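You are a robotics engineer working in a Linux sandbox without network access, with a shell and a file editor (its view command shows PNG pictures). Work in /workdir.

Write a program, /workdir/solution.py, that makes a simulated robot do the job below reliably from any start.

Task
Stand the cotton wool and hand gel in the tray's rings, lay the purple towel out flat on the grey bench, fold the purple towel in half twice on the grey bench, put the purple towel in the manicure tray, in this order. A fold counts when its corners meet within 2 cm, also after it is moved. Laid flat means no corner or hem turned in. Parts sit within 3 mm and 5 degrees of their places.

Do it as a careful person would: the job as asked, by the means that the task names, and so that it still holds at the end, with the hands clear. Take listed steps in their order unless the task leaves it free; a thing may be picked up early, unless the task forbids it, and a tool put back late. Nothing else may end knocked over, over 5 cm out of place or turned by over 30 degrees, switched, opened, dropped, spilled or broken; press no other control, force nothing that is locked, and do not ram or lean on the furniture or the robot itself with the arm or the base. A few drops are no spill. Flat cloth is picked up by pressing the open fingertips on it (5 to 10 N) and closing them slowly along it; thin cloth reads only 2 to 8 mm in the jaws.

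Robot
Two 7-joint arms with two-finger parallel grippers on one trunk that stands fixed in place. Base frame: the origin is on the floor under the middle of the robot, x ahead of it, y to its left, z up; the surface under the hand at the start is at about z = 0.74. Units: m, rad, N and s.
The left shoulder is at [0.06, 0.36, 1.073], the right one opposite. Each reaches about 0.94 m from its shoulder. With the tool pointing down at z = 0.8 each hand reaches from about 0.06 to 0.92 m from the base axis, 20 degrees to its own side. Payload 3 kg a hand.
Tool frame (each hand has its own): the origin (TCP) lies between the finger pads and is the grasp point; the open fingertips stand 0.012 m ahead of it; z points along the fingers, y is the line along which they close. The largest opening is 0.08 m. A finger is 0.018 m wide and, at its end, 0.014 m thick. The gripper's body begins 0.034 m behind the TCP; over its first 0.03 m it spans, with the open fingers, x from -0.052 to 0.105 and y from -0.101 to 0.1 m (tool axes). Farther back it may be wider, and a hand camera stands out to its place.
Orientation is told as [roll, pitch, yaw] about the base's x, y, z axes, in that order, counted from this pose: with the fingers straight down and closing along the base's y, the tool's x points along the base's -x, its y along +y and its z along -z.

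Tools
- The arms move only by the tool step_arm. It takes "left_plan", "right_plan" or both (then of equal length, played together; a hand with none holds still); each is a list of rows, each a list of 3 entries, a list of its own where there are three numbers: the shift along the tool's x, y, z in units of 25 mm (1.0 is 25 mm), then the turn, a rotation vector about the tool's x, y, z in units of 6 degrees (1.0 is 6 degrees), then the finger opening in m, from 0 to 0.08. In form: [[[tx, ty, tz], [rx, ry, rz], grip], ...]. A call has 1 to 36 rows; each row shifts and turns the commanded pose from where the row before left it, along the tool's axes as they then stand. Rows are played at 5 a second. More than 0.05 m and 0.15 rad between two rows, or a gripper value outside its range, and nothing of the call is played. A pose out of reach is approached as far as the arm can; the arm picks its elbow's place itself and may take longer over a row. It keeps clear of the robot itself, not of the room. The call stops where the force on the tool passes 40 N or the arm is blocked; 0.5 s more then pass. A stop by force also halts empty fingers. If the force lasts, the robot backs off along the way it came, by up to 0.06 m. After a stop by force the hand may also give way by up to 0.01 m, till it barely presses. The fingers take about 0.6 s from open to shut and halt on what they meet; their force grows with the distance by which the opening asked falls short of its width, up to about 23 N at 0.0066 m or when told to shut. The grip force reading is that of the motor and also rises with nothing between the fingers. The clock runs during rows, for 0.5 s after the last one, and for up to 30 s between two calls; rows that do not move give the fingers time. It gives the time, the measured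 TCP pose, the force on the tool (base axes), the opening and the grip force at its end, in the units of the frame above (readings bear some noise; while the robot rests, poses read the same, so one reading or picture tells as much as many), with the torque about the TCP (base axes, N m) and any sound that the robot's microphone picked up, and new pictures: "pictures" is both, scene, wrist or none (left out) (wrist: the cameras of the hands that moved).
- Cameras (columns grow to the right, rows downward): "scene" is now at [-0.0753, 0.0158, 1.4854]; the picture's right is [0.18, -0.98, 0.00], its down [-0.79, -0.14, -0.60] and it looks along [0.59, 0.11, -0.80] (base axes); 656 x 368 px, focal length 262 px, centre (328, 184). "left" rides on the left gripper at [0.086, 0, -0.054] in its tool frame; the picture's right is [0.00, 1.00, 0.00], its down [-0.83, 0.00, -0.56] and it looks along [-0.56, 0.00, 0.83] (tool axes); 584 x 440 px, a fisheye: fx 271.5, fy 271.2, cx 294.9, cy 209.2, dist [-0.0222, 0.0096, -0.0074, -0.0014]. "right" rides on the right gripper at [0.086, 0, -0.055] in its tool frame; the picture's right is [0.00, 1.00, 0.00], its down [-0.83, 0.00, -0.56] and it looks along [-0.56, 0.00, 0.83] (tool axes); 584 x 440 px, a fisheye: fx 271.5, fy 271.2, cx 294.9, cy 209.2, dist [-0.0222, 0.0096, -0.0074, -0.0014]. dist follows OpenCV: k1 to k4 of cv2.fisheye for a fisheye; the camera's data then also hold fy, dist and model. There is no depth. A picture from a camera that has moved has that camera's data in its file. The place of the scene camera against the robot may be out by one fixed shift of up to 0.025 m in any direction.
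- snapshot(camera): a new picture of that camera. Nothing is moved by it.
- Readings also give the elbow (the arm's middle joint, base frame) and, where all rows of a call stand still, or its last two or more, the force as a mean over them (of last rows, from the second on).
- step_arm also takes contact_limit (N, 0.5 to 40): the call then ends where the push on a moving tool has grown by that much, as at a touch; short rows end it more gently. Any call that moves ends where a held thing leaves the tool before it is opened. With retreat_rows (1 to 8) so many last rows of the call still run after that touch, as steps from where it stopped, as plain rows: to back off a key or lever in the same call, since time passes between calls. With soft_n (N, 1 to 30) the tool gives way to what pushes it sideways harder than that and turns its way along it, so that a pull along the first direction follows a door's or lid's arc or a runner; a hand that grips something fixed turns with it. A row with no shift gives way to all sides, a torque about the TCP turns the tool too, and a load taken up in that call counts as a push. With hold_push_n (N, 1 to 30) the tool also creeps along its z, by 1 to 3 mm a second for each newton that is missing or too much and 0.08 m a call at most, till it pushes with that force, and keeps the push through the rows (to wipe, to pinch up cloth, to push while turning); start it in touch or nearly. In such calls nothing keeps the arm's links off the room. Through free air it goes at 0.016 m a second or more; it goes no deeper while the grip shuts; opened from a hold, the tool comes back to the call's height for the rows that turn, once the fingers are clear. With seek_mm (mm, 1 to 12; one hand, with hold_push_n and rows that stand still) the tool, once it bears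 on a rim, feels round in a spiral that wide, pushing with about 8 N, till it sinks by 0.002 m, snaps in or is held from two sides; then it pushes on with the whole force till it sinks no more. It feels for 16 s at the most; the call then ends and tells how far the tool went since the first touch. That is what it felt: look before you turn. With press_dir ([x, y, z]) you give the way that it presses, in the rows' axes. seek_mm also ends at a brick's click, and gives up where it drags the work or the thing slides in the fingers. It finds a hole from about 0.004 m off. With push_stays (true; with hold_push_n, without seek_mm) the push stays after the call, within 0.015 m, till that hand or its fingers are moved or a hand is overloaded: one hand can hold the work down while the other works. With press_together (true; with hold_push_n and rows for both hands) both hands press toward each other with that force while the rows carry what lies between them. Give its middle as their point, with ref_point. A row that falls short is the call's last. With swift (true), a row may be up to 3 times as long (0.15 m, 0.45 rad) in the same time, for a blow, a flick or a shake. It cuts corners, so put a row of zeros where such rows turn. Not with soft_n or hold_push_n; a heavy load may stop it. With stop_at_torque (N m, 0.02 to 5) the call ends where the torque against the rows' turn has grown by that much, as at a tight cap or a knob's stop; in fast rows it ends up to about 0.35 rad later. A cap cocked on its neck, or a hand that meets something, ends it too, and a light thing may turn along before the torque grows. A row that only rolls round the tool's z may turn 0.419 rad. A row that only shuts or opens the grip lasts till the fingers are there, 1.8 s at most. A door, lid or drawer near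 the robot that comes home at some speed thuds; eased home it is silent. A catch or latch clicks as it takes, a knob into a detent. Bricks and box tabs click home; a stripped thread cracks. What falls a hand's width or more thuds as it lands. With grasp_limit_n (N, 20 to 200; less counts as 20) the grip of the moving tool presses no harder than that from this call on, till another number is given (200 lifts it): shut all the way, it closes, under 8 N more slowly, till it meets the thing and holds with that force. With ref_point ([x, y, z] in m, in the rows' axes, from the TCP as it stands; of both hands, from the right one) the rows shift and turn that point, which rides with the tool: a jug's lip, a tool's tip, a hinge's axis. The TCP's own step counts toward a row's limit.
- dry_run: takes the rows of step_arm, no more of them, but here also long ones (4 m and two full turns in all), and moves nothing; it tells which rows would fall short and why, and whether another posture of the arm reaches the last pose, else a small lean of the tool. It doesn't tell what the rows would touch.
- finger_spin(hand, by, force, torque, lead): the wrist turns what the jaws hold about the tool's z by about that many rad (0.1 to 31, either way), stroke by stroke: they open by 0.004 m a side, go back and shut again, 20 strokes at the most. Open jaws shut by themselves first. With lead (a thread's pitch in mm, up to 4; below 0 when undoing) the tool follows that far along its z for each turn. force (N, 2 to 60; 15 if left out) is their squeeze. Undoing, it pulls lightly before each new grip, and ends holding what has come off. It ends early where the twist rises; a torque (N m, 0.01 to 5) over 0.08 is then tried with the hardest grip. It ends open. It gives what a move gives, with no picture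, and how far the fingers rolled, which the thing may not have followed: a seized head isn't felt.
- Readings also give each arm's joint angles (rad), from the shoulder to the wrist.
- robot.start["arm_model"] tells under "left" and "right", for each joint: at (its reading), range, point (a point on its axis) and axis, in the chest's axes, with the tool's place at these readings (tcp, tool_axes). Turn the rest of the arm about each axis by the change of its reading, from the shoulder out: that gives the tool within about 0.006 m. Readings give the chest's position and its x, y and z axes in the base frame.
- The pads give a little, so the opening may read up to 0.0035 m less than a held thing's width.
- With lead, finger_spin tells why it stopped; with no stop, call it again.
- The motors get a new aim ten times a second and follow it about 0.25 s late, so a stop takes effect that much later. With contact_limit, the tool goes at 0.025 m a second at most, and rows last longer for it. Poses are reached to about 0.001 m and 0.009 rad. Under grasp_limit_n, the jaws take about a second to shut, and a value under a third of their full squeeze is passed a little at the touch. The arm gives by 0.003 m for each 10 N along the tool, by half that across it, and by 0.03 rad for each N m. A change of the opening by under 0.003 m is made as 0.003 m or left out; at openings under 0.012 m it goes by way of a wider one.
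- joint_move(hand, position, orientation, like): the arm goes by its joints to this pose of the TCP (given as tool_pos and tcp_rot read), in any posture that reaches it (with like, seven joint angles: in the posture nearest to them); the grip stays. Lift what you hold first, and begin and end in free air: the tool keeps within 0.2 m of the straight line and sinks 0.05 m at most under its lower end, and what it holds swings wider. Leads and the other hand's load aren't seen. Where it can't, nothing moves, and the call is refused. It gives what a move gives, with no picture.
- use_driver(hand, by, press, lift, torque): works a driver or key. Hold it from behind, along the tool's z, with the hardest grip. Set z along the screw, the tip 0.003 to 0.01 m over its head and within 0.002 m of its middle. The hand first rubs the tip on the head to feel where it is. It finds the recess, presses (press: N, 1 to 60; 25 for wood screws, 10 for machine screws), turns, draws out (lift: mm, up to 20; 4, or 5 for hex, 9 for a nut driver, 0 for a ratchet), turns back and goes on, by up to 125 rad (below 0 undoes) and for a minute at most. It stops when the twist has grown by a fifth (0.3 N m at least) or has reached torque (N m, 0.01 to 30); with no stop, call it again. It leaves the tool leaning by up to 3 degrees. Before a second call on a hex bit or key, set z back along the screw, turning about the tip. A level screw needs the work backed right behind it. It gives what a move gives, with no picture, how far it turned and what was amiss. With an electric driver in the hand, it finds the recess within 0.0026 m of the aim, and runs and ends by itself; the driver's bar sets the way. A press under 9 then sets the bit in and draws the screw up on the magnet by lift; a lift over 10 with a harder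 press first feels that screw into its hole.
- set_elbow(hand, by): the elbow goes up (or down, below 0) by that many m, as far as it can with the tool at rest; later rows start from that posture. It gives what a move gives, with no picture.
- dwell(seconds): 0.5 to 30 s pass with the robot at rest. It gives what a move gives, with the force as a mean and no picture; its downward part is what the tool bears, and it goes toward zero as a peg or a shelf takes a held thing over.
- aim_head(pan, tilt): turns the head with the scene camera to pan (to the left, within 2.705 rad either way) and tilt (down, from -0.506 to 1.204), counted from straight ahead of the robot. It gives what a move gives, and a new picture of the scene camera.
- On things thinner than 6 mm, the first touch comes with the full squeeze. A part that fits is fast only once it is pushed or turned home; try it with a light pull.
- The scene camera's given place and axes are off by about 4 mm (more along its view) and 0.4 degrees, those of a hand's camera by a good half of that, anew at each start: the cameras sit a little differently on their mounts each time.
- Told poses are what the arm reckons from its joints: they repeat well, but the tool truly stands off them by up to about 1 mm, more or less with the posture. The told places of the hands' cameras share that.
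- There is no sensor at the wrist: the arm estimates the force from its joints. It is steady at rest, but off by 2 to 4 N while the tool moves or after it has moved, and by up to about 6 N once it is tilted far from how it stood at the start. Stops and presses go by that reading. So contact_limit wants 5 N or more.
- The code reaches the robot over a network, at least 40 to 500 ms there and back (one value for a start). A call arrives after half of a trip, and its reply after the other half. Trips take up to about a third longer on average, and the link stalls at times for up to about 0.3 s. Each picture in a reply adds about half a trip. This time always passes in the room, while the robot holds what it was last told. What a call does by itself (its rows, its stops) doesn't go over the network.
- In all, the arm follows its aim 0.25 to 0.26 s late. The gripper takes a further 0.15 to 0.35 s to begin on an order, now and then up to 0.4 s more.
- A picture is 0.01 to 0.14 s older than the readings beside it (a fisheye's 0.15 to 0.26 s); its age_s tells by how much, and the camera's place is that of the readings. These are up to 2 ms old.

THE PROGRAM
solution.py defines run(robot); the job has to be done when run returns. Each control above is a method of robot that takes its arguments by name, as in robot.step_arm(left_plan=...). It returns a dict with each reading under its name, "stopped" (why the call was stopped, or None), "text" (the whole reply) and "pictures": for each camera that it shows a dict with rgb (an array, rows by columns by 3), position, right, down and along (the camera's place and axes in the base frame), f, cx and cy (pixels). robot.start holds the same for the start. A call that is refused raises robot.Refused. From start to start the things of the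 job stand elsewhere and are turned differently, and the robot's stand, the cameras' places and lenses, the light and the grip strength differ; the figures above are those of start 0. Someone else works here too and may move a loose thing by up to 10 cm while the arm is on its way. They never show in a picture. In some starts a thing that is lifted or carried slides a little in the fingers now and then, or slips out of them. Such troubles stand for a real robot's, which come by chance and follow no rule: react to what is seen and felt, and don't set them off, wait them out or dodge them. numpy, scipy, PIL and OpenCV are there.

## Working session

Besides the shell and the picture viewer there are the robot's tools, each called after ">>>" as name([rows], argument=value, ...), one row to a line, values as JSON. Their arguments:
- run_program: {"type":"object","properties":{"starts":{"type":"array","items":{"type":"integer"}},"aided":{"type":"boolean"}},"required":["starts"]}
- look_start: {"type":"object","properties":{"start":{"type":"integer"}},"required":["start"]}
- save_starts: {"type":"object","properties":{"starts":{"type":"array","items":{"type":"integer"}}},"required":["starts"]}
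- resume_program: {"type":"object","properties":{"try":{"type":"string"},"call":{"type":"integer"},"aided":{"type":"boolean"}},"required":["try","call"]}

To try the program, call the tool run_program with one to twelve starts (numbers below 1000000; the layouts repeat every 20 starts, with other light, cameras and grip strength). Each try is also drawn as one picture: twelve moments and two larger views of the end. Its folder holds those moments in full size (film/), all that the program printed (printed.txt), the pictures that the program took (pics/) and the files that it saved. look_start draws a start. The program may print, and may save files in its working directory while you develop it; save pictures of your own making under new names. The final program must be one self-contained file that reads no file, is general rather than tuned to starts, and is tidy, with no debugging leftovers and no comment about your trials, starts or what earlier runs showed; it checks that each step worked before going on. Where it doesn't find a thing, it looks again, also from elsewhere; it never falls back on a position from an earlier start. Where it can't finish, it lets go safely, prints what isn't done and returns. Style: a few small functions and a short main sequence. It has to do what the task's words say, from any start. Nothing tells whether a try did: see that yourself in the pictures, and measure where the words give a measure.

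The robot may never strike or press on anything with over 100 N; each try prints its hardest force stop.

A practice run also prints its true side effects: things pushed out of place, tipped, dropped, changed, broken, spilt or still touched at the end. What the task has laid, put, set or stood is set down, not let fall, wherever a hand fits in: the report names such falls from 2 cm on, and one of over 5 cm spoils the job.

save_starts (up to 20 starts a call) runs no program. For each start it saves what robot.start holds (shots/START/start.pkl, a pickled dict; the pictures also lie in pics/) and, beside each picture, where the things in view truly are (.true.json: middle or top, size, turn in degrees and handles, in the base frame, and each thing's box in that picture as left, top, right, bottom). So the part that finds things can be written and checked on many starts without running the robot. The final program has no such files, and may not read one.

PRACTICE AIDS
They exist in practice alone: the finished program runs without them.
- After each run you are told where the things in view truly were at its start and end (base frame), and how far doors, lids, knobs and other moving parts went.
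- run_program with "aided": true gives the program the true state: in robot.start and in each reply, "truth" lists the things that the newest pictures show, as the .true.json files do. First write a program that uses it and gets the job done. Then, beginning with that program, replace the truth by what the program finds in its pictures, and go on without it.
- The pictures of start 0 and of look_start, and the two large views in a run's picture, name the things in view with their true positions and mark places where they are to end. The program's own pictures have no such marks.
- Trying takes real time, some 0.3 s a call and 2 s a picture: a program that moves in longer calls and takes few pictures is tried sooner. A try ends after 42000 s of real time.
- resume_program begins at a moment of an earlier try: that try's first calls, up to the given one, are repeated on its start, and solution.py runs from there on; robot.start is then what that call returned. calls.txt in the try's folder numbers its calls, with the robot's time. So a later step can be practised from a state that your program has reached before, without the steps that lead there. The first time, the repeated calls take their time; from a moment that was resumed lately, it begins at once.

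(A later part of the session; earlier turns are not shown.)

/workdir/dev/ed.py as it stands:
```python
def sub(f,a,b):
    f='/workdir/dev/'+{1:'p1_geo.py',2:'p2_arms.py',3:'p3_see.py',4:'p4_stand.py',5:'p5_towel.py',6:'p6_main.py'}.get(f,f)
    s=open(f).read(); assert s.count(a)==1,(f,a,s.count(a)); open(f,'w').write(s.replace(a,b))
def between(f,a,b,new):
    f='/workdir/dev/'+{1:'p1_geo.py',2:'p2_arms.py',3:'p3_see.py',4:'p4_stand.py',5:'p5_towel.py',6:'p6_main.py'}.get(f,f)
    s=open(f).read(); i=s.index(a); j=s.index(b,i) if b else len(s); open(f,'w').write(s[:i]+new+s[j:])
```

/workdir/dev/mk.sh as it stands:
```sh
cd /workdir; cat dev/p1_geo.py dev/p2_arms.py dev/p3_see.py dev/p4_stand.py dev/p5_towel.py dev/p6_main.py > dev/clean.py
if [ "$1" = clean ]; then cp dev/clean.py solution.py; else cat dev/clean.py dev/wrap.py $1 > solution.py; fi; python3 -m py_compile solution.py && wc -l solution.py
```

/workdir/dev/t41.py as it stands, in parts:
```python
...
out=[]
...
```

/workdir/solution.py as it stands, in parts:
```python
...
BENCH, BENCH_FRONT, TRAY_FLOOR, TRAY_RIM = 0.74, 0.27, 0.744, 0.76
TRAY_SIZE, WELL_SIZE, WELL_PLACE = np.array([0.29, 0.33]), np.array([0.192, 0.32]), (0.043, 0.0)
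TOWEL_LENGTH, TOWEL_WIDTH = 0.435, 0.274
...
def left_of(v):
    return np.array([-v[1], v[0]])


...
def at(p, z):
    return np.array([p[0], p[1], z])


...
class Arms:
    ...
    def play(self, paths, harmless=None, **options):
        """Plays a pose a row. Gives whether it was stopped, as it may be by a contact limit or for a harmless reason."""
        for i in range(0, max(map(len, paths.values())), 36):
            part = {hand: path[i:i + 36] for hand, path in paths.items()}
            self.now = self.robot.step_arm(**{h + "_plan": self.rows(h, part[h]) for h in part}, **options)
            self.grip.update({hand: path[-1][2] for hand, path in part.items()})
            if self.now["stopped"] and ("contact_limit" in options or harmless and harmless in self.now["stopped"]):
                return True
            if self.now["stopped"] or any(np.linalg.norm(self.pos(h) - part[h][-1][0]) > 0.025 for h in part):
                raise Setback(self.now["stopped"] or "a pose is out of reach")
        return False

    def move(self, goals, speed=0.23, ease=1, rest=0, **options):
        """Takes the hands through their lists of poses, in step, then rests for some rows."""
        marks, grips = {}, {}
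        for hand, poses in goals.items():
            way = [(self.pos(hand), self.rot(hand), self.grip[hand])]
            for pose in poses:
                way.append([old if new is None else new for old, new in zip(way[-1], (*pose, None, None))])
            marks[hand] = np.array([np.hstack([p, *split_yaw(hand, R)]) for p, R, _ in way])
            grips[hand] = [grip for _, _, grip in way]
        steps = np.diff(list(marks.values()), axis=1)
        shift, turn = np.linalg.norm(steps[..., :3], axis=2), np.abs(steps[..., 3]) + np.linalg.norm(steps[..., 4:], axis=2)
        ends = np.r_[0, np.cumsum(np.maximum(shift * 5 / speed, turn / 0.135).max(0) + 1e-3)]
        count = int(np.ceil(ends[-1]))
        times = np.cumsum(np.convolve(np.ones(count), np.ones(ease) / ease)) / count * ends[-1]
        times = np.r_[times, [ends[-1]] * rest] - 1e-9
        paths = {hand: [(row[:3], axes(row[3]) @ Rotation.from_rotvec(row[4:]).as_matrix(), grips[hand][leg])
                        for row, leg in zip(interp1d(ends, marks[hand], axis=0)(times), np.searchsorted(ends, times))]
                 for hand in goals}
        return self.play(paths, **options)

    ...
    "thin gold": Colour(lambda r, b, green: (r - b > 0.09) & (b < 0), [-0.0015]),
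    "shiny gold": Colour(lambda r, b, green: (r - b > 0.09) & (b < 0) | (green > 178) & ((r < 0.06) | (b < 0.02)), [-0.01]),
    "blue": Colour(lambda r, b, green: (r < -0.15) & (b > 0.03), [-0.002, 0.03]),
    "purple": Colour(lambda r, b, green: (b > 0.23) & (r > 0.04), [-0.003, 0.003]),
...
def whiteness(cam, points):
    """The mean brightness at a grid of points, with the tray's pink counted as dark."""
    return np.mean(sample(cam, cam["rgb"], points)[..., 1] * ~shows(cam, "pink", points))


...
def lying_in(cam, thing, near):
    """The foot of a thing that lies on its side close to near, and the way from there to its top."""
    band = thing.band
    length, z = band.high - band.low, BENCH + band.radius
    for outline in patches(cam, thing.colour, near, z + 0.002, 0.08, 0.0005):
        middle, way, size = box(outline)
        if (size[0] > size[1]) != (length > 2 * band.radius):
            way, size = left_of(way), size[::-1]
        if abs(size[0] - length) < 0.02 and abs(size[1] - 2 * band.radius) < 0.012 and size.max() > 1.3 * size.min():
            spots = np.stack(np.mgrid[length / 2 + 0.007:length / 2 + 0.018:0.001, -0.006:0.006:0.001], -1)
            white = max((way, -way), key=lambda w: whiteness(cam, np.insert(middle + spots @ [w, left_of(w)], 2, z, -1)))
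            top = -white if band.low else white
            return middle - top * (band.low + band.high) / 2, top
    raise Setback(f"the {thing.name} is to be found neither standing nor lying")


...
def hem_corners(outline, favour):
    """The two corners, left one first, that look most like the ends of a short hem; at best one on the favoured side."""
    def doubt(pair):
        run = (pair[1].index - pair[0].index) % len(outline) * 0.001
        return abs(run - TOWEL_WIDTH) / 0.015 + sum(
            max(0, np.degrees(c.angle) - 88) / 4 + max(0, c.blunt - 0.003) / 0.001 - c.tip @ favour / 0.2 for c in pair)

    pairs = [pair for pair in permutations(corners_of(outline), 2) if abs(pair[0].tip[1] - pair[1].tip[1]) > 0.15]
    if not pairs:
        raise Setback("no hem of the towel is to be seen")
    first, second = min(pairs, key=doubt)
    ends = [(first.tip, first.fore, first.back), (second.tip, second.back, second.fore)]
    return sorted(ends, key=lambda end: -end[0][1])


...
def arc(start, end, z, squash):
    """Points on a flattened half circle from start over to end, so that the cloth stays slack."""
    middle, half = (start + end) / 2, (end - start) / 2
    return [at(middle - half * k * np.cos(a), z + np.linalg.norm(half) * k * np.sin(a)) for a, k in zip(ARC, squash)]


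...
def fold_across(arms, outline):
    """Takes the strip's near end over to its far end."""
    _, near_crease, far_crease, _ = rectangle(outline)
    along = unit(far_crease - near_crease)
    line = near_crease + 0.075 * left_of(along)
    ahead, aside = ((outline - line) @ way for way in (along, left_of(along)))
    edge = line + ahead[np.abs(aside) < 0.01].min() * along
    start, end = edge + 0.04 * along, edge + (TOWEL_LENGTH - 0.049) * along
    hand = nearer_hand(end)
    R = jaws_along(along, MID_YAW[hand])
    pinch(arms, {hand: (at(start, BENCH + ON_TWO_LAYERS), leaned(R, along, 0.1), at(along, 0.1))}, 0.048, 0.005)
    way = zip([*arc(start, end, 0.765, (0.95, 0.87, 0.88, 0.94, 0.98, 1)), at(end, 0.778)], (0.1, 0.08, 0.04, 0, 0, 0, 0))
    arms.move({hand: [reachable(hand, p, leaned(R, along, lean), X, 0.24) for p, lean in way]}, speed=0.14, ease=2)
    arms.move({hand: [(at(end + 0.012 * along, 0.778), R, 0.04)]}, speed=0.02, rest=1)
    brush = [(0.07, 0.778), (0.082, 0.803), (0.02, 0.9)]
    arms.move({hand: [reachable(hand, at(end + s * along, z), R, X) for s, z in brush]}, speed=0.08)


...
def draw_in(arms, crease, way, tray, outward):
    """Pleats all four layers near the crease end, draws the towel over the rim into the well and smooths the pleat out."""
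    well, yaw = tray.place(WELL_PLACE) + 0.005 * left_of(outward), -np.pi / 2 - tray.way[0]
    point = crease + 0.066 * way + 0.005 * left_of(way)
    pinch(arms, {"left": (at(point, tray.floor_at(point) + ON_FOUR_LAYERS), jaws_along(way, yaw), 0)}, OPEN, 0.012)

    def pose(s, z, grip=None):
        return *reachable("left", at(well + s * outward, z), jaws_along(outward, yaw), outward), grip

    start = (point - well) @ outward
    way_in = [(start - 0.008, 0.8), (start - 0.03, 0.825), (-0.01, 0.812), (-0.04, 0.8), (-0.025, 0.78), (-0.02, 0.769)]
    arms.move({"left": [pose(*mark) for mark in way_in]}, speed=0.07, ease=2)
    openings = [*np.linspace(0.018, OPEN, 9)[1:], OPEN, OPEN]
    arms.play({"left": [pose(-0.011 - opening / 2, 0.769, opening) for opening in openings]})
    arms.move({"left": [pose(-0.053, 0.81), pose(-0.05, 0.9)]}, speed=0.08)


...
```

```bash
cd /workdir; python3 - <<'E'
exec(open('/workdir/dev/ed.py').read())
sub(1,'TRAY_SIZE, WELL_SIZE, WELL_PLACE = np.array([0.29, 0.33]), np.array([0.192, 0.32]), (0.043, 0.0)','TRAY_SIZE, WELL_PLACE = np.array([0.29, 0.33]), (0.043, 0.0)')
sub(2,'Plays a pose a row. Gives whether it was stopped, as it may be by a contact limit or for a harmless reason.','Plays a pose a row. Gives whether it was stopped, by a contact limit or for the harmless reason.')
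sub(2,'''        shift, turn = np.linalg.norm(steps[..., :3], axis=2), np.abs(steps[..., 3]) + np.linalg.norm(steps[..., 4:], axis=2)
''','''        shift = np.linalg.norm(steps[..., :3], axis=2)
        turn = np.abs(steps[..., 3]) + np.linalg.norm(steps[..., 4:], axis=2)
''')
sub(3,'''(green > 178) & ((r < 0.06) | (b < 0.02)), [-0.01]),''','''(green > 178) & ((r < 0.06) | (b < 0.02)),
                         [-0.01]),''')
sub(4,'''            white = max((way, -way), key=lambda w: whiteness(cam, np.insert(middle + spots @ [w, left_of(w)], 2, z, -1)))
''','''            white = max((way, -way),
                        key=lambda w: whiteness(cam, np.insert(middle + spots @ [w, left_of(w)], 2, z, -1)))
''')
sub(5,'The two corners, left one first, that look most like the ends of a short hem; at best one on the favoured side.','The two corners, left one first, that look most like the ends of a short hem, at best on the favoured side.')
sub(5,'''    way = zip([*arc(start, end, 0.765, (0.95, 0.87, 0.88, 0.94, 0.98, 1)), at(end, 0.778)], (0.1, 0.08, 0.04, 0, 0, 0, 0))
''','''    way = zip([*arc(start, end, 0.765, (0.95, 0.87, 0.88, 0.94, 0.98, 1)), at(end, 0.778)],
              (0.1, 0.08, 0.04, 0, 0, 0, 0))
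''')
sub(5,'Pleats all four layers near the crease end, draws the towel over the rim into the well and smooths the pleat out.','Pleats all four layers near the crease end, draws the towel over the rim into the well and smooths it.')
E
sh dev/mk.sh clean; python3 dev/fake2.py; awk 'length>120' solution.py; md5sum solution.py; cp solution.py dev/final_a.py
```

```text
857 solution.py
seconds [195, 173, 193, 173, 169, 187, 168, 174, 173, 172, 170, 172, 170, 167, 172, 173, 171, 195, 173, 170]
dbbcc2f6798a49b4cefdd7135348e2db  solution.py
```

>>> run_program(starts=[1000,1001,1002,1003,1004,1005,1006,1007,1008,1009,1010,1011])

```text
start 1000: the program ran to its end; ended at 257 s after 101 calls; force stops 0; side effects: none; picture: runs/040_start1000/film.png
truly, at the start (base frame, m): manicure tray middle [0.489, 0.246, 0.75], turned -5.0 degrees; cotton wool jar middle [0.528, 0.495, 0.774], turned -118.0 degrees; hand gel bottle middle [0.429, 0.487, 0.784], turned -101.0 degrees; purple towel middle [0.497, -0.038, 0.761], its own corners [[0.565, -0.018, 0.743], [0.523, 0.059, 0.743], [0.428, 0.069, 0.744], [0.375, -0.159, 0.754]], 31% lying open; grey bench top [0.647, -0.31, 0.74], turned 90.0 degrees; manicure tray top [0.532, 0.242, 0.744], turned 175.0 degrees; yellow powder jar middle [0.611, -0.39, 0.761], turned -90.0 degrees; black powder jar middle [0.546, -0.39, 0.761], turned -90.0 degrees; green lacquer bottle middle [0.676, -0.39, 0.774], turned -90.0 degrees; red lacquer bottle middle [0.741, -0.39, 0.774], turned -90.0 degrees; beige powder jar middle [0.611, -0.455, 0.761], turned -90.0 degrees; purple powder jar middle [0.546, -0.455, 0.761], turned -90.0 degrees; orange lacquer bottle middle [0.676, -0.455, 0.774], turned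 -90.0 degrees; blue lacquer bottle middle [0.741, -0.455, 0.774], turned -90.0 degrees; stepped side middle [0.639, -0.519, 0.801], turned -90.0 degrees
truly, at the end (base frame, m): manicure tray middle [0.488, 0.246, 0.75], turned -5.0 degrees; cotton wool jar middle [0.393, 0.315, 0.778], turned -116.0 degrees; hand gel bottle middle [0.383, 0.195, 0.788], turned -104.0 degrees; purple towel middle [0.531, 0.239, 0.756], its own corners [[0.585, 0.125, 0.758], [0.589, 0.14, 0.766], [0.592, 0.132, 0.747], [0.592, 0.132, 0.757]], 26% lying open; grey bench top [0.647, -0.31, 0.74], turned 90.0 degrees; manicure tray top [0.532, 0.242, 0.744], turned 175.0 degrees; purple powder jar middle [0.546, -0.455, 0.761], turned -90.0 degrees; black powder jar middle [0.546, -0.39, 0.761], turned -90.0 degrees; beige powder jar middle [0.611, -0.455, 0.761], turned -90.0 degrees; stepped side middle [0.639, -0.519, 0.801], turned -90.0 degrees; yellow powder jar middle [0.611, -0.39, 0.761], turned -90.0 degrees; stepped side middle [0.639, -0.571, 0.801], turned -90.0 degrees; slotted block middle [0.639, -0.545, 0.748], turned -90.0 degrees; orange lacquer bottle middle [0.676, -0.455, 0.774], turned -90.0 degrees; silver glitter pot middle [0.551, -0.665, 0.753], turned -90.0 degrees; green lacquer bottle middle [0.676, -0.39, 0.774], turned -90.0 degrees

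start 1001: the program ran to its end; ended at 191 s after 77 calls; force stops 0; side effects: none; picture: runs/040_start1001/film.png
truly, at the start (base frame, m): manicure tray middle [0.558, 0.272, 0.75], turned -90.0 degrees; cotton wool jar middle [0.533, 0.51, 0.774], turned -100.0 degrees; hand gel bottle middle [0.43, 0.478, 0.784], turned -105.0 degrees; purple towel middle [0.51, -0.133, 0.76], its own corners [[0.564, -0.098, 0.743], [0.498, -0.03, 0.743], [0.402, -0.053, 0.745], [0.455, -0.313, 0.753]], 35% lying open; grey bench top [0.647, -0.31, 0.74], turned 90.0 degrees; manicure tray top [0.559, 0.228, 0.744], turned 90.0 degrees; black powder jar middle [0.546, -0.39, 0.761], turned -90.0 degrees; yellow powder jar middle [0.611, -0.39, 0.761], turned -90.0 degrees; green lacquer bottle middle [0.676, -0.39, 0.774], turned -90.0 degrees; red lacquer bottle middle [0.741, -0.39, 0.774], turned -90.0 degrees; purple powder jar middle [0.546, -0.455, 0.761], turned -90.0 degrees; beige powder jar middle [0.611, -0.455, 0.761], turned -90.0 degrees; orange lacquer bottle middle [0.676, -0.455, 0.774], turned -90.0 degrees; blue lacquer bottle middle [0.741, -0.455, 0.774], turned -90.0 degrees; stepped side middle [0.639, -0.519, 0.801], turned -90.0 degrees
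truly, at the end (base frame, m): manicure tray middle [0.558, 0.272, 0.75], turned -90.0 degrees; cotton wool jar middle [0.616, 0.373, 0.778], turned -100.0 degrees; hand gel bottle middle [0.498, 0.372, 0.788], turned -106.0 degrees; purple towel middle [0.554, 0.227, 0.756], its own corners [[0.664, 0.288, 0.758], [0.652, 0.291, 0.765], [0.659, 0.285, 0.747], [0.661, 0.288, 0.753]], 26% lying open; grey bench top [0.647, -0.31, 0.74], turned 90.0 degrees; manicure tray top [0.559, 0.228, 0.744], turned 90.0 degrees; purple powder jar middle [0.546, -0.455, 0.761], turned -90.0 degrees; black powder jar middle [0.546, -0.39, 0.761], turned -90.0 degrees; beige powder jar middle [0.611, -0.455, 0.761], turned -90.0 degrees; stepped side middle [0.639, -0.519, 0.801], turned -90.0 degrees; yellow powder jar middle [0.611, -0.39, 0.761], turned -90.0 degrees; stepped side middle [0.639, -0.571, 0.801], turned -90.0 degrees; slotted block middle [0.639, -0.545, 0.748], turned -90.0 degrees; orange lacquer bottle middle [0.676, -0.455, 0.774], turned -90.0 degrees; silver glitter pot middle [0.551, -0.665, 0.753], turned -90.0 degrees; green lacquer bottle middle [0.676, -0.39, 0.774], turned -90.0 degrees

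start 1002: the program ran to its end; ended at 229 s after 83 calls; force stops 0; side effects: none; picture: runs/040_start1002/film.png
truly, at the start (base frame, m): manicure tray middle [0.559, 0.149, 0.75], turned -6.0 degrees; cotton wool jar middle [0.524, 0.377, 0.774], turned -89.0 degrees; hand gel bottle middle [0.403, 0.398, 0.784], turned -96.0 degrees; purple towel middle [0.475, -0.217, 0.762], its own corners [[0.537, -0.193, 0.743], [0.488, -0.112, 0.743], [0.378, -0.127, 0.752], [0.401, -0.388, 0.753]], 33% lying open; grey bench top [0.647, -0.41, 0.74], turned 90.0 degrees; manicure tray top [0.602, 0.144, 0.744], turned 174.0 degrees; yellow powder jar middle [0.611, -0.49, 0.761], turned -90.0 degrees; black powder jar middle [0.546, -0.49, 0.761], turned -90.0 degrees; green lacquer bottle middle [0.676, -0.49, 0.774], turned -90.0 degrees; red lacquer bottle middle [0.741, -0.49, 0.774], turned -90.0 degrees; beige powder jar middle [0.611, -0.555, 0.761], turned -90.0 degrees; purple powder jar middle [0.546, -0.555, 0.761], turned -90.0 degrees; orange lacquer bottle middle [0.676, -0.555, 0.774], turned -90.0 degrees; blue lacquer bottle middle [0.741, -0.555, 0.774], turned -90.0 degrees; stepped side middle [0.639, -0.619, 0.801], turned -90.0 degrees; stepped side middle [0.639, -0.671, 0.801], turned -90.0 degrees
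truly, at the end (base frame, m): manicure tray middle [0.559, 0.149, 0.75], turned -6.0 degrees; cotton wool jar middle [0.465, 0.22, 0.778], turned -90.0 degrees; hand gel bottle middle [0.453, 0.102, 0.788], turned -96.0 degrees; purple towel middle [0.593, 0.148, 0.756], its own corners [[0.639, 0.036, 0.763], [0.649, 0.044, 0.767], [0.648, 0.041, 0.747], [0.643, 0.038, 0.758]], 26% lying open; grey bench top [0.647, -0.41, 0.74], turned 90.0 degrees; manicure tray top [0.602, 0.145, 0.744], turned 174.0 degrees; black powder jar middle [0.546, -0.49, 0.761], turned -90.0 degrees; purple powder jar middle [0.546, -0.555, 0.761], turned -90.0 degrees; yellow powder jar middle [0.611, -0.49, 0.761], turned -90.0 degrees; beige powder jar middle [0.611, -0.555, 0.761], turned -90.0 degrees; green lacquer bottle middle [0.676, -0.49, 0.774], turned -90.0 degrees; stepped side middle [0.639, -0.619, 0.801], turned -90.0 degrees; orange lacquer bottle middle [0.676, -0.555, 0.774], turned -90.0 degrees; stepped side middle [0.639, -0.671, 0.801], turned -90.0 degrees; slotted block middle [0.639, -0.645, 0.748], turned -90.0 degrees; red lacquer bottle middle [0.741, -0.49, 0.774], turned -90.0 degrees

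start 1003: the program ran to its end; ended at 206 s after 76 calls; force stops 0; side effects: none; picture: runs/040_start1003/film.png
truly, at the start (base frame, m): manicure tray middle [0.504, 0.308, 0.75], turned -96.0 degrees; cotton wool jar middle [0.5, 0.557, 0.774], turned -74.0 degrees; hand gel bottle middle [0.411, 0.505, 0.784], turned -104.0 degrees; purple towel middle [0.499, -0.025, 0.761], its own corners [[0.56, 0.004, 0.743], [0.517, 0.081, 0.743], [0.413, 0.075, 0.745], [0.415, -0.188, 0.753]], 33% lying open; grey bench top [0.647, -0.26, 0.74], turned 90.0 degrees; manicure tray top [0.5, 0.265, 0.744], turned 84.0 degrees; black powder jar middle [0.546, -0.34, 0.761], turned -90.0 degrees; yellow powder jar middle [0.611, -0.34, 0.761], turned -90.0 degrees; green lacquer bottle middle [0.676, -0.34, 0.774], turned -90.0 degrees; red lacquer bottle middle [0.741, -0.34, 0.774], turned -90.0 degrees; purple powder jar middle [0.546, -0.405, 0.761], turned -90.0 degrees; beige powder jar middle [0.611, -0.405, 0.761], turned -90.0 degrees; orange lacquer bottle middle [0.676, -0.405, 0.774], turned -90.0 degrees; blue lacquer bottle middle [0.741, -0.405, 0.774], turned -90.0 degrees
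truly, at the end (base frame, m): manicure tray middle [0.504, 0.308, 0.75], turned -96.0 degrees; cotton wool jar middle [0.572, 0.403, 0.778], turned -73.0 degrees; hand gel bottle middle [0.453, 0.414, 0.788], turned -105.0 degrees; purple towel middle [0.497, 0.26, 0.757], its own corners [[0.62, 0.295, 0.757], [0.607, 0.301, 0.764], [0.608, 0.299, 0.747], [0.607, 0.299, 0.753]], 26% lying open; grey bench top [0.647, -0.26, 0.74], turned 90.0 degrees; manicure tray top [0.499, 0.265, 0.744], turned 84.0 degrees; purple powder jar middle [0.546, -0.405, 0.761], turned -90.0 degrees; stepped side middle [0.639, -0.469, 0.801], turned -90.0 degrees; stepped side middle [0.639, -0.521, 0.801], turned -90.0 degrees; beige powder jar middle [0.611, -0.405, 0.761], turned -90.0 degrees; black powder jar middle [0.546, -0.34, 0.761], turned -90.0 degrees; silver glitter pot middle [0.551, -0.615, 0.753], turned -90.0 degrees; slotted block middle [0.639, -0.495, 0.748], turned -90.0 degrees; yellow powder jar middle [0.611, -0.34, 0.761], turned -90.0 degrees; orange lacquer bottle middle [0.676, -0.405, 0.774], turned -90.0 degrees; gold glitter pot middle [0.551, -0.685, 0.753], turned -90.0 degrees

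start 1004: the program ran to its end; ended at 268 s after 107 calls; force stops 0; side effects: none; picture: runs/040_start1004/film.png
truly, at the start (base frame, m): manicure tray middle [0.477, 0.251, 0.75], turned -93.0 degrees; cotton wool jar middle [0.539, 0.506, 0.774], turned -76.0 degrees; hand gel bottle middle [0.425, 0.469, 0.784], turned -102.0 degrees; purple towel middle [0.506, -0.053, 0.761], its own corners [[0.56, -0.017, 0.743], [0.492, 0.046, 0.743], [0.395, 0.026, 0.748], [0.457, -0.232, 0.75]], 33% lying open; grey bench top [0.647, -0.31, 0.74], turned 90.0 degrees; manicure tray top [0.475, 0.207, 0.744], turned 87.0 degrees; green lacquer bottle middle [0.676, -0.39, 0.774], turned -90.0 degrees; yellow powder jar middle [0.611, -0.39, 0.761], turned -90.0 degrees; red lacquer bottle middle [0.741, -0.39, 0.774], turned -90.0 degrees; black powder jar middle [0.546, -0.39, 0.761], turned -90.0 degrees; orange lacquer bottle middle [0.676, -0.455, 0.774], turned -90.0 degrees; beige powder jar middle [0.611, -0.455, 0.761], turned -90.0 degrees; blue lacquer bottle middle [0.741, -0.455, 0.774], turned -90.0 degrees; purple powder jar middle [0.546, -0.455, 0.761], turned -90.0 degrees; stepped side middle [0.639, -0.519, 0.801], turned -90.0 degrees; rack nut middle [0.771, -0.52, 0.746], turned -90.0 degrees
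truly, at the end (base frame, m): manicure tray middle [0.477, 0.251, 0.75], turned -93.0 degrees; cotton wool jar middle [0.542, 0.348, 0.778], turned -73.0 degrees; hand gel bottle middle [0.423, 0.354, 0.788], turned -103.0 degrees; purple towel middle [0.468, 0.206, 0.756], its own corners [[0.579, 0.256, 0.76], [0.57, 0.276, 0.764], [0.576, 0.264, 0.747], [0.574, 0.264, 0.757]], 27% lying open; grey bench top [0.647, -0.31, 0.74], turned 90.0 degrees; manicure tray top [0.475, 0.207, 0.744], turned 87.0 degrees; purple powder jar middle [0.546, -0.455, 0.761], turned -90.0 degrees; black powder jar middle [0.546, -0.39, 0.761], turned -90.0 degrees; beige powder jar middle [0.611, -0.455, 0.761], turned -90.0 degrees; stepped side middle [0.639, -0.519, 0.801], turned -90.0 degrees; yellow powder jar middle [0.611, -0.39, 0.761], turned -90.0 degrees; stepped side middle [0.639, -0.571, 0.801], turned -90.0 degrees; slotted block middle [0.639, -0.545, 0.748], turned -90.0 degrees; orange lacquer bottle middle [0.676, -0.455, 0.774], turned -90.0 degrees; silver glitter pot middle [0.551, -0.665, 0.753], turned -90.0 degrees; green lacquer bottle middle [0.676, -0.39, 0.774], turned -90.0 degrees

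start 1005: the program ran to its end; ended at 235 s after 92 calls; force stops 0; side effects: none; picture: runs/040_start1005/film.png
truly, at the start (base frame, m): manicure tray middle [0.454, 0.253, 0.75], turned -174.0 degrees; cotton wool jar middle [0.509, 0.51, 0.774], turned -90.0 degrees; hand gel bottle middle [0.419, 0.483, 0.784], turned -100.0 degrees; purple towel middle [0.456, -0.128, 0.76], its own corners [[0.514, -0.091, 0.743], [0.459, -0.02, 0.743], [0.356, -0.043, 0.744], [0.396, -0.303, 0.752]], 34% lying open; grey bench top [0.647, -0.31, 0.74], turned 90.0 degrees; manicure tray top [0.41, 0.248, 0.744], turned 6.0 degrees; black powder jar middle [0.546, -0.39, 0.761], turned -90.0 degrees; yellow powder jar middle [0.611, -0.39, 0.761], turned -90.0 degrees; green lacquer bottle middle [0.676, -0.39, 0.774], turned -90.0 degrees; purple powder jar middle [0.546, -0.455, 0.761], turned -90.0 degrees; beige powder jar middle [0.611, -0.455, 0.761], turned -90.0 degrees; red lacquer bottle middle [0.741, -0.39, 0.774], turned -90.0 degrees; orange lacquer bottle middle [0.676, -0.455, 0.774], turned -90.0 degrees; stepped side middle [0.639, -0.519, 0.801], turned -90.0 degrees; blue lacquer bottle middle [0.741, -0.455, 0.774], turned -90.0 degrees; slotted block middle [0.639, -0.545, 0.748], turned -90.0 degrees
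truly, at the end (base frame, m): manicure tray middle [0.454, 0.253, 0.75], turned -174.0 degrees; cotton wool jar middle [0.559, 0.205, 0.778], turned -90.0 degrees; hand gel bottle middle [0.546, 0.325, 0.788], turned -101.0 degrees; purple towel middle [0.413, 0.248, 0.757], its own corners [[0.486, 0.148, 0.76], [0.491, 0.162, 0.767], [0.495, 0.157, 0.747], [0.491, 0.157, 0.756]], 26% lying open; grey bench top [0.647, -0.31, 0.74], turned 90.0 degrees; manicure tray top [0.41, 0.248, 0.744], turned 6.0 degrees; purple powder jar middle [0.546, -0.455, 0.761], turned -90.0 degrees; black powder jar middle [0.546, -0.39, 0.761], turned -90.0 degrees; beige powder jar middle [0.611, -0.455, 0.761], turned -90.0 degrees; stepped side middle [0.639, -0.519, 0.801], turned -90.0 degrees; yellow powder jar middle [0.611, -0.39, 0.761], turned -90.0 degrees; stepped side middle [0.639, -0.571, 0.801], turned -90.0 degrees; slotted block middle [0.639, -0.545, 0.748], turned -90.0 degrees; orange lacquer bottle middle [0.676, -0.455, 0.774], turned -90.0 degrees; silver glitter pot middle [0.551, -0.665, 0.753], turned -90.0 degrees; green lacquer bottle middle [0.676, -0.39, 0.774], turned -90.0 degrees

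start 1006: the program ran to its end; ended at 195 s after 77 calls; force stops 0; side effects: none; picture: runs/040_start1006/film.png
truly, at the start (base frame, m): manicure tray middle [0.557, 0.162, 0.75], turned -89.0 degrees; cotton wool jar middle [0.534, 0.402, 0.774], turned -88.0 degrees; hand gel bottle middle [0.409, 0.374, 0.784], turned -86.0 degrees; purple towel middle [0.527, -0.268, 0.761], its own corners [[0.584, -0.23, 0.743], [0.516, -0.168, 0.743], [0.412, -0.191, 0.761], [0.474, -0.444, 0.753]], 33% lying open; grey bench top [0.647, -0.41, 0.74], turned 90.0 degrees; manicure tray top [0.557, 0.119, 0.744], turned 91.0 degrees; black powder jar middle [0.546, -0.49, 0.761], turned -90.0 degrees; yellow powder jar middle [0.611, -0.49, 0.761], turned -90.0 degrees; green lacquer bottle middle [0.676, -0.49, 0.774], turned -90.0 degrees; purple powder jar middle [0.546, -0.555, 0.761], turned -90.0 degrees; beige powder jar middle [0.611, -0.555, 0.761], turned -90.0 degrees; red lacquer bottle middle [0.741, -0.49, 0.774], turned -90.0 degrees; orange lacquer bottle middle [0.676, -0.555, 0.774], turned -90.0 degrees
truly, at the end (base frame, m): manicure tray middle [0.557, 0.162, 0.75], turned -89.0 degrees; cotton wool jar middle [0.615, 0.265, 0.778], turned -88.0 degrees; hand gel bottle middle [0.494, 0.262, 0.788], turned -86.0 degrees; purple towel middle [0.553, 0.121, 0.756], its own corners [[0.662, 0.182, 0.757], [0.648, 0.188, 0.766], [0.655, 0.186, 0.747], [0.656, 0.188, 0.757]], 26% lying open; grey bench top [0.647, -0.41, 0.74], turned 90.0 degrees; manicure tray top [0.557, 0.119, 0.744], turned 91.0 degrees; black powder jar middle [0.546, -0.49, 0.761], turned -90.0 degrees; purple powder jar middle [0.546, -0.555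, 0.761], turned -90.0 degrees; yellow powder jar middle [0.611, -0.49, 0.761], turned -90.0 degrees; beige powder jar middle [0.611, -0.555, 0.761], turned -90.0 degrees; green lacquer bottle middle [0.676, -0.49, 0.774], turned -90.0 degrees; stepped side middle [0.639, -0.619, 0.801], turned -90.0 degrees; orange lacquer bottle middle [0.676, -0.555, 0.774], turned -90.0 degrees; stepped side middle [0.639, -0.671, 0.801], turned -90.0 degrees; slotted block middle [0.639, -0.645, 0.748], turned -90.0 degrees; red lacquer bottle middle [0.741, -0.49, 0.774], turned -90.0 degrees

start 1007: the program ran to its end; ended at 187 s after 77 calls; force stops 0; side effects: none; picture: runs/040_start1007/film.png
truly, at the start (base frame, m): manicure tray middle [0.534, 0.255, 0.75], turned -101.0 degrees; cotton wool jar middle [0.536, 0.497, 0.774], turned -87.0 degrees; hand gel bottle middle [0.429, 0.493, 0.784], turned -103.0 degrees; purple towel middle [0.536, -0.093, 0.761], its own corners [[0.589, -0.059, 0.743], [0.521, 0.012, 0.743], [0.431, -0.01, 0.744], [0.477, -0.269, 0.753]], 36% lying open; grey bench top [0.647, -0.31, 0.74], turned 90.0 degrees; manicure tray top [0.526, 0.212, 0.744], turned 79.0 degrees; yellow powder jar middle [0.611, -0.39, 0.761], turned -90.0 degrees; green lacquer bottle middle [0.676, -0.39, 0.774], turned -90.0 degrees; black powder jar middle [0.546, -0.39, 0.761], turned -90.0 degrees; red lacquer bottle middle [0.741, -0.39, 0.774], turned -90.0 degrees; beige powder jar middle [0.611, -0.455, 0.761], turned -90.0 degrees; orange lacquer bottle middle [0.676, -0.455, 0.774], turned -90.0 degrees; purple powder jar middle [0.546, -0.455, 0.761], turned -90.0 degrees; blue lacquer bottle middle [0.741, -0.455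, 0.774], turned -90.0 degrees; stepped side middle [0.639, -0.519, 0.801], turned -90.0 degrees
truly, at the end (base frame, m): manicure tray middle [0.534, 0.255, 0.75], turned -101.0 degrees; cotton wool jar middle [0.613, 0.342, 0.778], turned -87.0 degrees; hand gel bottle middle [0.495, 0.364, 0.788], turned -105.0 degrees; purple towel middle [0.523, 0.211, 0.756], its own corners [[0.644, 0.246, 0.759], [0.633, 0.254, 0.766], [0.639, 0.249, 0.747], [0.64, 0.254, 0.757]], 26% lying open; grey bench top [0.647, -0.31, 0.74], turned 90.0 degrees; manicure tray top [0.526, 0.212, 0.744], turned 79.0 degrees; purple powder jar middle [0.546, -0.455, 0.761], turned -90.0 degrees; black powder jar middle [0.546, -0.39, 0.761], turned -90.0 degrees; beige powder jar middle [0.611, -0.455, 0.761], turned -90.0 degrees; stepped side middle [0.639, -0.519, 0.801], turned -90.0 degrees; yellow powder jar middle [0.611, -0.39, 0.761], turned -90.0 degrees; stepped side middle [0.639, -0.571, 0.801], turned -90.0 degrees; slotted block middle [0.639, -0.545, 0.748], turned -90.0 degrees; orange lacquer bottle middle [0.676, -0.455, 0.774], turned -90.0 degrees; silver glitter pot middle [0.551, -0.665, 0.753], turned -90.0 degrees; green lacquer bottle middle [0.676, -0.39, 0.774], turned -90.0 degrees

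start 1008: the program ran to its end; ended at 209 s after 77 calls; force stops 0; side effects: none; picture: runs/040_start1008/film.png
truly, at the start (base frame, m): manicure tray middle [0.497, 0.242, 0.75], turned -81.0 degrees; cotton wool jar middle [0.497, 0.507, 0.774], turned -90.0 degrees; hand gel bottle middle [0.431, 0.455, 0.784], turned -81.0 degrees; purple towel middle [0.455, -0.073, 0.763], its own corners [[0.521, -0.054, 0.743], [0.478, 0.028, 0.743], [0.355, 0.023, 0.745], [0.354, -0.227, 0.753]], 34% lying open; grey bench top [0.647, -0.31, 0.74], turned 90.0 degrees; manicure tray top [0.504, 0.199, 0.744], turned 99.0 degrees; green lacquer bottle middle [0.676, -0.39, 0.774], turned -90.0 degrees; yellow powder jar middle [0.611, -0.39, 0.761], turned -90.0 degrees; red lacquer bottle middle [0.741, -0.39, 0.774], turned -90.0 degrees; black powder jar middle [0.546, -0.39, 0.761], turned -90.0 degrees; orange lacquer bottle middle [0.676, -0.455, 0.774], turned -90.0 degrees; beige powder jar middle [0.611, -0.455, 0.761], turned -90.0 degrees; blue lacquer bottle middle [0.741, -0.455, 0.774], turned -90.0 degrees; purple powder jar middle [0.546, -0.455, 0.761], turned -90.0 degrees; stepped side middle [0.639, -0.519, 0.801], turned -90.0 degrees
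truly, at the end (base frame, m): manicure tray middle [0.497, 0.242, 0.75], turned -81.0 degrees; cotton wool jar middle [0.54, 0.35, 0.778], turned -91.0 degrees; hand gel bottle middle [0.423, 0.333, 0.788], turned -81.0 degrees; purple towel middle [0.502, 0.196, 0.757], its own corners [[0.609, 0.265, 0.76], [0.592, 0.274, 0.766], [0.597, 0.264, 0.747], [0.595, 0.265, 0.754]], 26% lying open; grey bench top [0.647, -0.31, 0.74], turned 90.0 degrees; manicure tray top [0.504, 0.199, 0.744], turned 99.0 degrees; purple powder jar middle [0.546, -0.455, 0.761], turned -90.0 degrees; black powder jar middle [0.546, -0.39, 0.761], turned -90.0 degrees; beige powder jar middle [0.611, -0.455, 0.761], turned -90.0 degrees; stepped side middle [0.639, -0.519, 0.801], turned -90.0 degrees; yellow powder jar middle [0.611, -0.39, 0.761], turned -90.0 degrees; stepped side middle [0.639, -0.571, 0.801], turned -90.0 degrees; slotted block middle [0.639, -0.545, 0.748], turned -90.0 degrees; orange lacquer bottle middle [0.676, -0.455, 0.774], turned -90.0 degrees; silver glitter pot middle [0.551, -0.665, 0.753], turned -90.0 degrees; green lacquer bottle middle [0.676, -0.39, 0.774], turned -90.0 degrees

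start 1009: the program ran to its end; ended at 232 s after 84 calls; force stops 0; side effects: none; picture: runs/040_start1009/film.png
truly, at the start (base frame, m): manicure tray middle [0.438, 0.243, 0.75], turned -93.0 degrees; cotton wool jar middle [0.508, 0.446, 0.774], turned -94.0 degrees; hand gel bottle middle [0.418, 0.471, 0.784], turned -61.0 degrees; purple towel middle [0.476, -0.068, 0.761], its own corners [[0.529, -0.029, 0.743], [0.46, 0.031, 0.743], [0.362, 0.008, 0.746], [0.431, -0.247, 0.751]], 33% lying open; grey bench top [0.647, -0.31, 0.74], turned 90.0 degrees; manicure tray top [0.436, 0.199, 0.744], turned 87.0 degrees; black powder jar middle [0.546, -0.39, 0.761], turned -90.0 degrees; yellow powder jar middle [0.611, -0.39, 0.761], turned -90.0 degrees; green lacquer bottle middle [0.676, -0.39, 0.774], turned -90.0 degrees; purple powder jar middle [0.546, -0.455, 0.761], turned -90.0 degrees; red lacquer bottle middle [0.741, -0.39, 0.774], turned -90.0 degrees; beige powder jar middle [0.611, -0.455, 0.761], turned -90.0 degrees; orange lacquer bottle middle [0.676, -0.455, 0.774], turned -90.0 degrees
truly, at the end (base frame, m): manicure tray middle [0.438, 0.243, 0.75], turned -93.0 degrees; cotton wool jar middle [0.502, 0.339, 0.778], turned -94.0 degrees; hand gel bottle middle [0.383, 0.347, 0.788], turned -62.0 degrees; purple towel middle [0.434, 0.199, 0.756], its own corners [[0.548, 0.254, 0.759], [0.535, 0.255, 0.765], [0.542, 0.254, 0.747], [0.544, 0.256, 0.754]], 26% lying open; grey bench top [0.647, -0.31, 0.74], turned 90.0 degrees; manicure tray top [0.436, 0.199, 0.744], turned 87.0 degrees; purple powder jar middle [0.546, -0.455, 0.761], turned -90.0 degrees; black powder jar middle [0.546, -0.39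, 0.761], turned -90.0 degrees; beige powder jar middle [0.611, -0.455, 0.761], turned -90.0 degrees; stepped side middle [0.639, -0.519, 0.801], turned -90.0 degrees; yellow powder jar middle [0.611, -0.39, 0.761], turned -90.0 degrees; stepped side middle [0.639, -0.571, 0.801], turned -90.0 degrees; slotted block middle [0.639, -0.545, 0.748], turned -90.0 degrees; orange lacquer bottle middle [0.676, -0.455, 0.774], turned -90.0 degrees; silver glitter pot middle [0.551, -0.665, 0.753], turned -90.0 degrees; green lacquer bottle middle [0.676, -0.39, 0.774], turned -90.0 degrees

start 1010: the program ran to its end; ended at 189 s after 75 calls; force stops 0; side effects: none; picture: runs/040_start1010/film.png
truly, at the start (base frame, m): manicure tray middle [0.464, 0.257, 0.75], turned -99.0 degrees; cotton wool jar middle [0.504, 0.5, 0.774], turned -93.0 degrees; hand gel bottle middle [0.411, 0.483, 0.784], turned -97.0 degrees; purple towel middle [0.486, -0.085, 0.761], its own corners [[0.553, -0.063, 0.743], [0.502, 0.017, 0.743], [0.419, 0.034, 0.758], [0.378, -0.227, 0.752]], 33% lying open; grey bench top [0.647, -0.31, 0.74], turned 90.0 degrees; manicure tray top [0.457, 0.214, 0.744], turned 81.0 degrees; yellow powder jar middle [0.611, -0.39, 0.761], turned -90.0 degrees; green lacquer bottle middle [0.676, -0.39, 0.774], turned -90.0 degrees; black powder jar middle [0.546, -0.39, 0.761], turned -90.0 degrees; red lacquer bottle middle [0.741, -0.39, 0.774], turned -90.0 degrees; beige powder jar middle [0.611, -0.455, 0.761], turned -90.0 degrees; orange lacquer bottle middle [0.676, -0.455, 0.774], turned -90.0 degrees; purple powder jar middle [0.546, -0.455, 0.761], turned -90.0 degrees; blue lacquer bottle middle [0.741, -0.455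, 0.774], turned -90.0 degrees; stepped side middle [0.639, -0.519, 0.801], turned -90.0 degrees; slotted block middle [0.639, -0.545, 0.748], turned -90.0 degrees
truly, at the end (base frame, m): manicure tray middle [0.464, 0.258, 0.75], turned -98.0 degrees; cotton wool jar middle [0.537, 0.348, 0.778], turned -94.0 degrees; hand gel bottle middle [0.419, 0.365, 0.788], turned -97.0 degrees; purple towel middle [0.458, 0.209, 0.756], its own corners [[0.578, 0.24, 0.759], [0.567, 0.249, 0.765], [0.576, 0.249, 0.747], [0.576, 0.245, 0.755]], 26% lying open; grey bench top [0.647, -0.31, 0.74], turned 90.0 degrees; manicure tray top [0.457, 0.215, 0.744], turned 82.0 degrees; purple powder jar middle [0.546, -0.455, 0.761], turned -90.0 degrees; black powder jar middle [0.546, -0.39, 0.761], turned -90.0 degrees; beige powder jar middle [0.611, -0.455, 0.761], turned -90.0 degrees; stepped side middle [0.639, -0.519, 0.801], turned -90.0 degrees; yellow powder jar middle [0.611, -0.39, 0.761], turned -90.0 degrees; stepped side middle [0.639, -0.571, 0.801], turned -90.0 degrees; slotted block middle [0.639, -0.545, 0.748], turned -90.0 degrees; orange lacquer bottle middle [0.676, -0.455, 0.774], turned -90.0 degrees; silver glitter pot middle [0.551, -0.665, 0.753], turned -90.0 degrees; green lacquer bottle middle [0.676, -0.39, 0.774], turned -90.0 degrees

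start 1011: the program ran to its end; ended at 209 s after 76 calls; force stops 0; side effects: none; picture: runs/040_start1011/film.png
truly, at the start (base frame, m): manicure tray middle [0.438, 0.243, 0.75], turned -88.0 degrees; cotton wool jar middle [0.527, 0.471, 0.774], turned -106.0 degrees; hand gel bottle middle [0.409, 0.493, 0.784], turned -85.0 degrees; purple towel middle [0.459, -0.07, 0.764], its own corners [[0.51, -0.03, 0.743], [0.436, 0.026, 0.743], [0.338, -0.01, 0.744], [0.409, -0.241, 0.754]], 32% lying open; grey bench top [0.647, -0.31, 0.74], turned 90.0 degrees; manicure tray top [0.439, 0.2, 0.744], turned 92.0 degrees; black powder jar middle [0.546, -0.39, 0.761], turned -90.0 degrees; yellow powder jar middle [0.611, -0.39, 0.761], turned -90.0 degrees; green lacquer bottle middle [0.676, -0.39, 0.774], turned -90.0 degrees; red lacquer bottle middle [0.741, -0.39, 0.774], turned -90.0 degrees; purple powder jar middle [0.546, -0.455, 0.761], turned -90.0 degrees; beige powder jar middle [0.611, -0.455, 0.761], turned -90.0 degrees; orange lacquer bottle middle [0.676, -0.455, 0.774], turned -90.0 degrees; blue lacquer bottle middle [0.741, -0.455, 0.774], turned -90.0 degrees; stepped side middle [0.639, -0.519, 0.801], turned -90.0 degrees
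truly, at the end (base frame, m): manicure tray middle [0.438, 0.243, 0.75], turned -88.0 degrees; cotton wool jar middle [0.494, 0.344, 0.778], turned -106.0 degrees; hand gel bottle middle [0.375, 0.341, 0.788], turned -85.0 degrees; purple towel middle [0.435, 0.2, 0.756], its own corners [[0.543, 0.263, 0.758], [0.528, 0.27, 0.766], [0.535, 0.267, 0.747], [0.536, 0.269, 0.757]], 26% lying open; grey bench top [0.647, -0.31, 0.74], turned 90.0 degrees; manicure tray top [0.439, 0.2, 0.744], turned 92.0 degrees; purple powder jar middle [0.546, -0.455, 0.761], turned -90.0 degrees; black powder jar middle [0.546, -0.39, 0.761], turned -90.0 degrees; beige powder jar middle [0.611, -0.455, 0.761], turned -90.0 degrees; stepped side middle [0.639, -0.519, 0.801], turned -90.0 degrees; yellow powder jar middle [0.611, -0.39, 0.761], turned -90.0 degrees; stepped side middle [0.639, -0.571, 0.801], turned -90.0 degrees; slotted block middle [0.639, -0.545, 0.748], turned -90.0 degrees; orange lacquer bottle middle [0.676, -0.455, 0.774], turned -90.0 degrees; silver glitter pot middle [0.551, -0.665, 0.753], turned -90.0 degrees; green lacquer bottle middle [0.676, -0.39, 0.774], turned -90.0 degrees
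```

```bash
cd /workdir; md5sum solution.py dev/final_a.py; ls; ls -d */ | head -50; ls runs 2>/dev/null | tail -5
```

```text
dbbcc2f6798a49b4cefdd7135348e2db  solution.py
dbbcc2f6798a49b4cefdd7135348e2db  dev/final_a.py
__pycache__
dev
pics
runs
shots
solution.py
start0
__pycache__/
dev/
pics/
runs/
shots/
start0/
040_start1007
040_start1008
040_start1009
040_start1010
040_start1011
```

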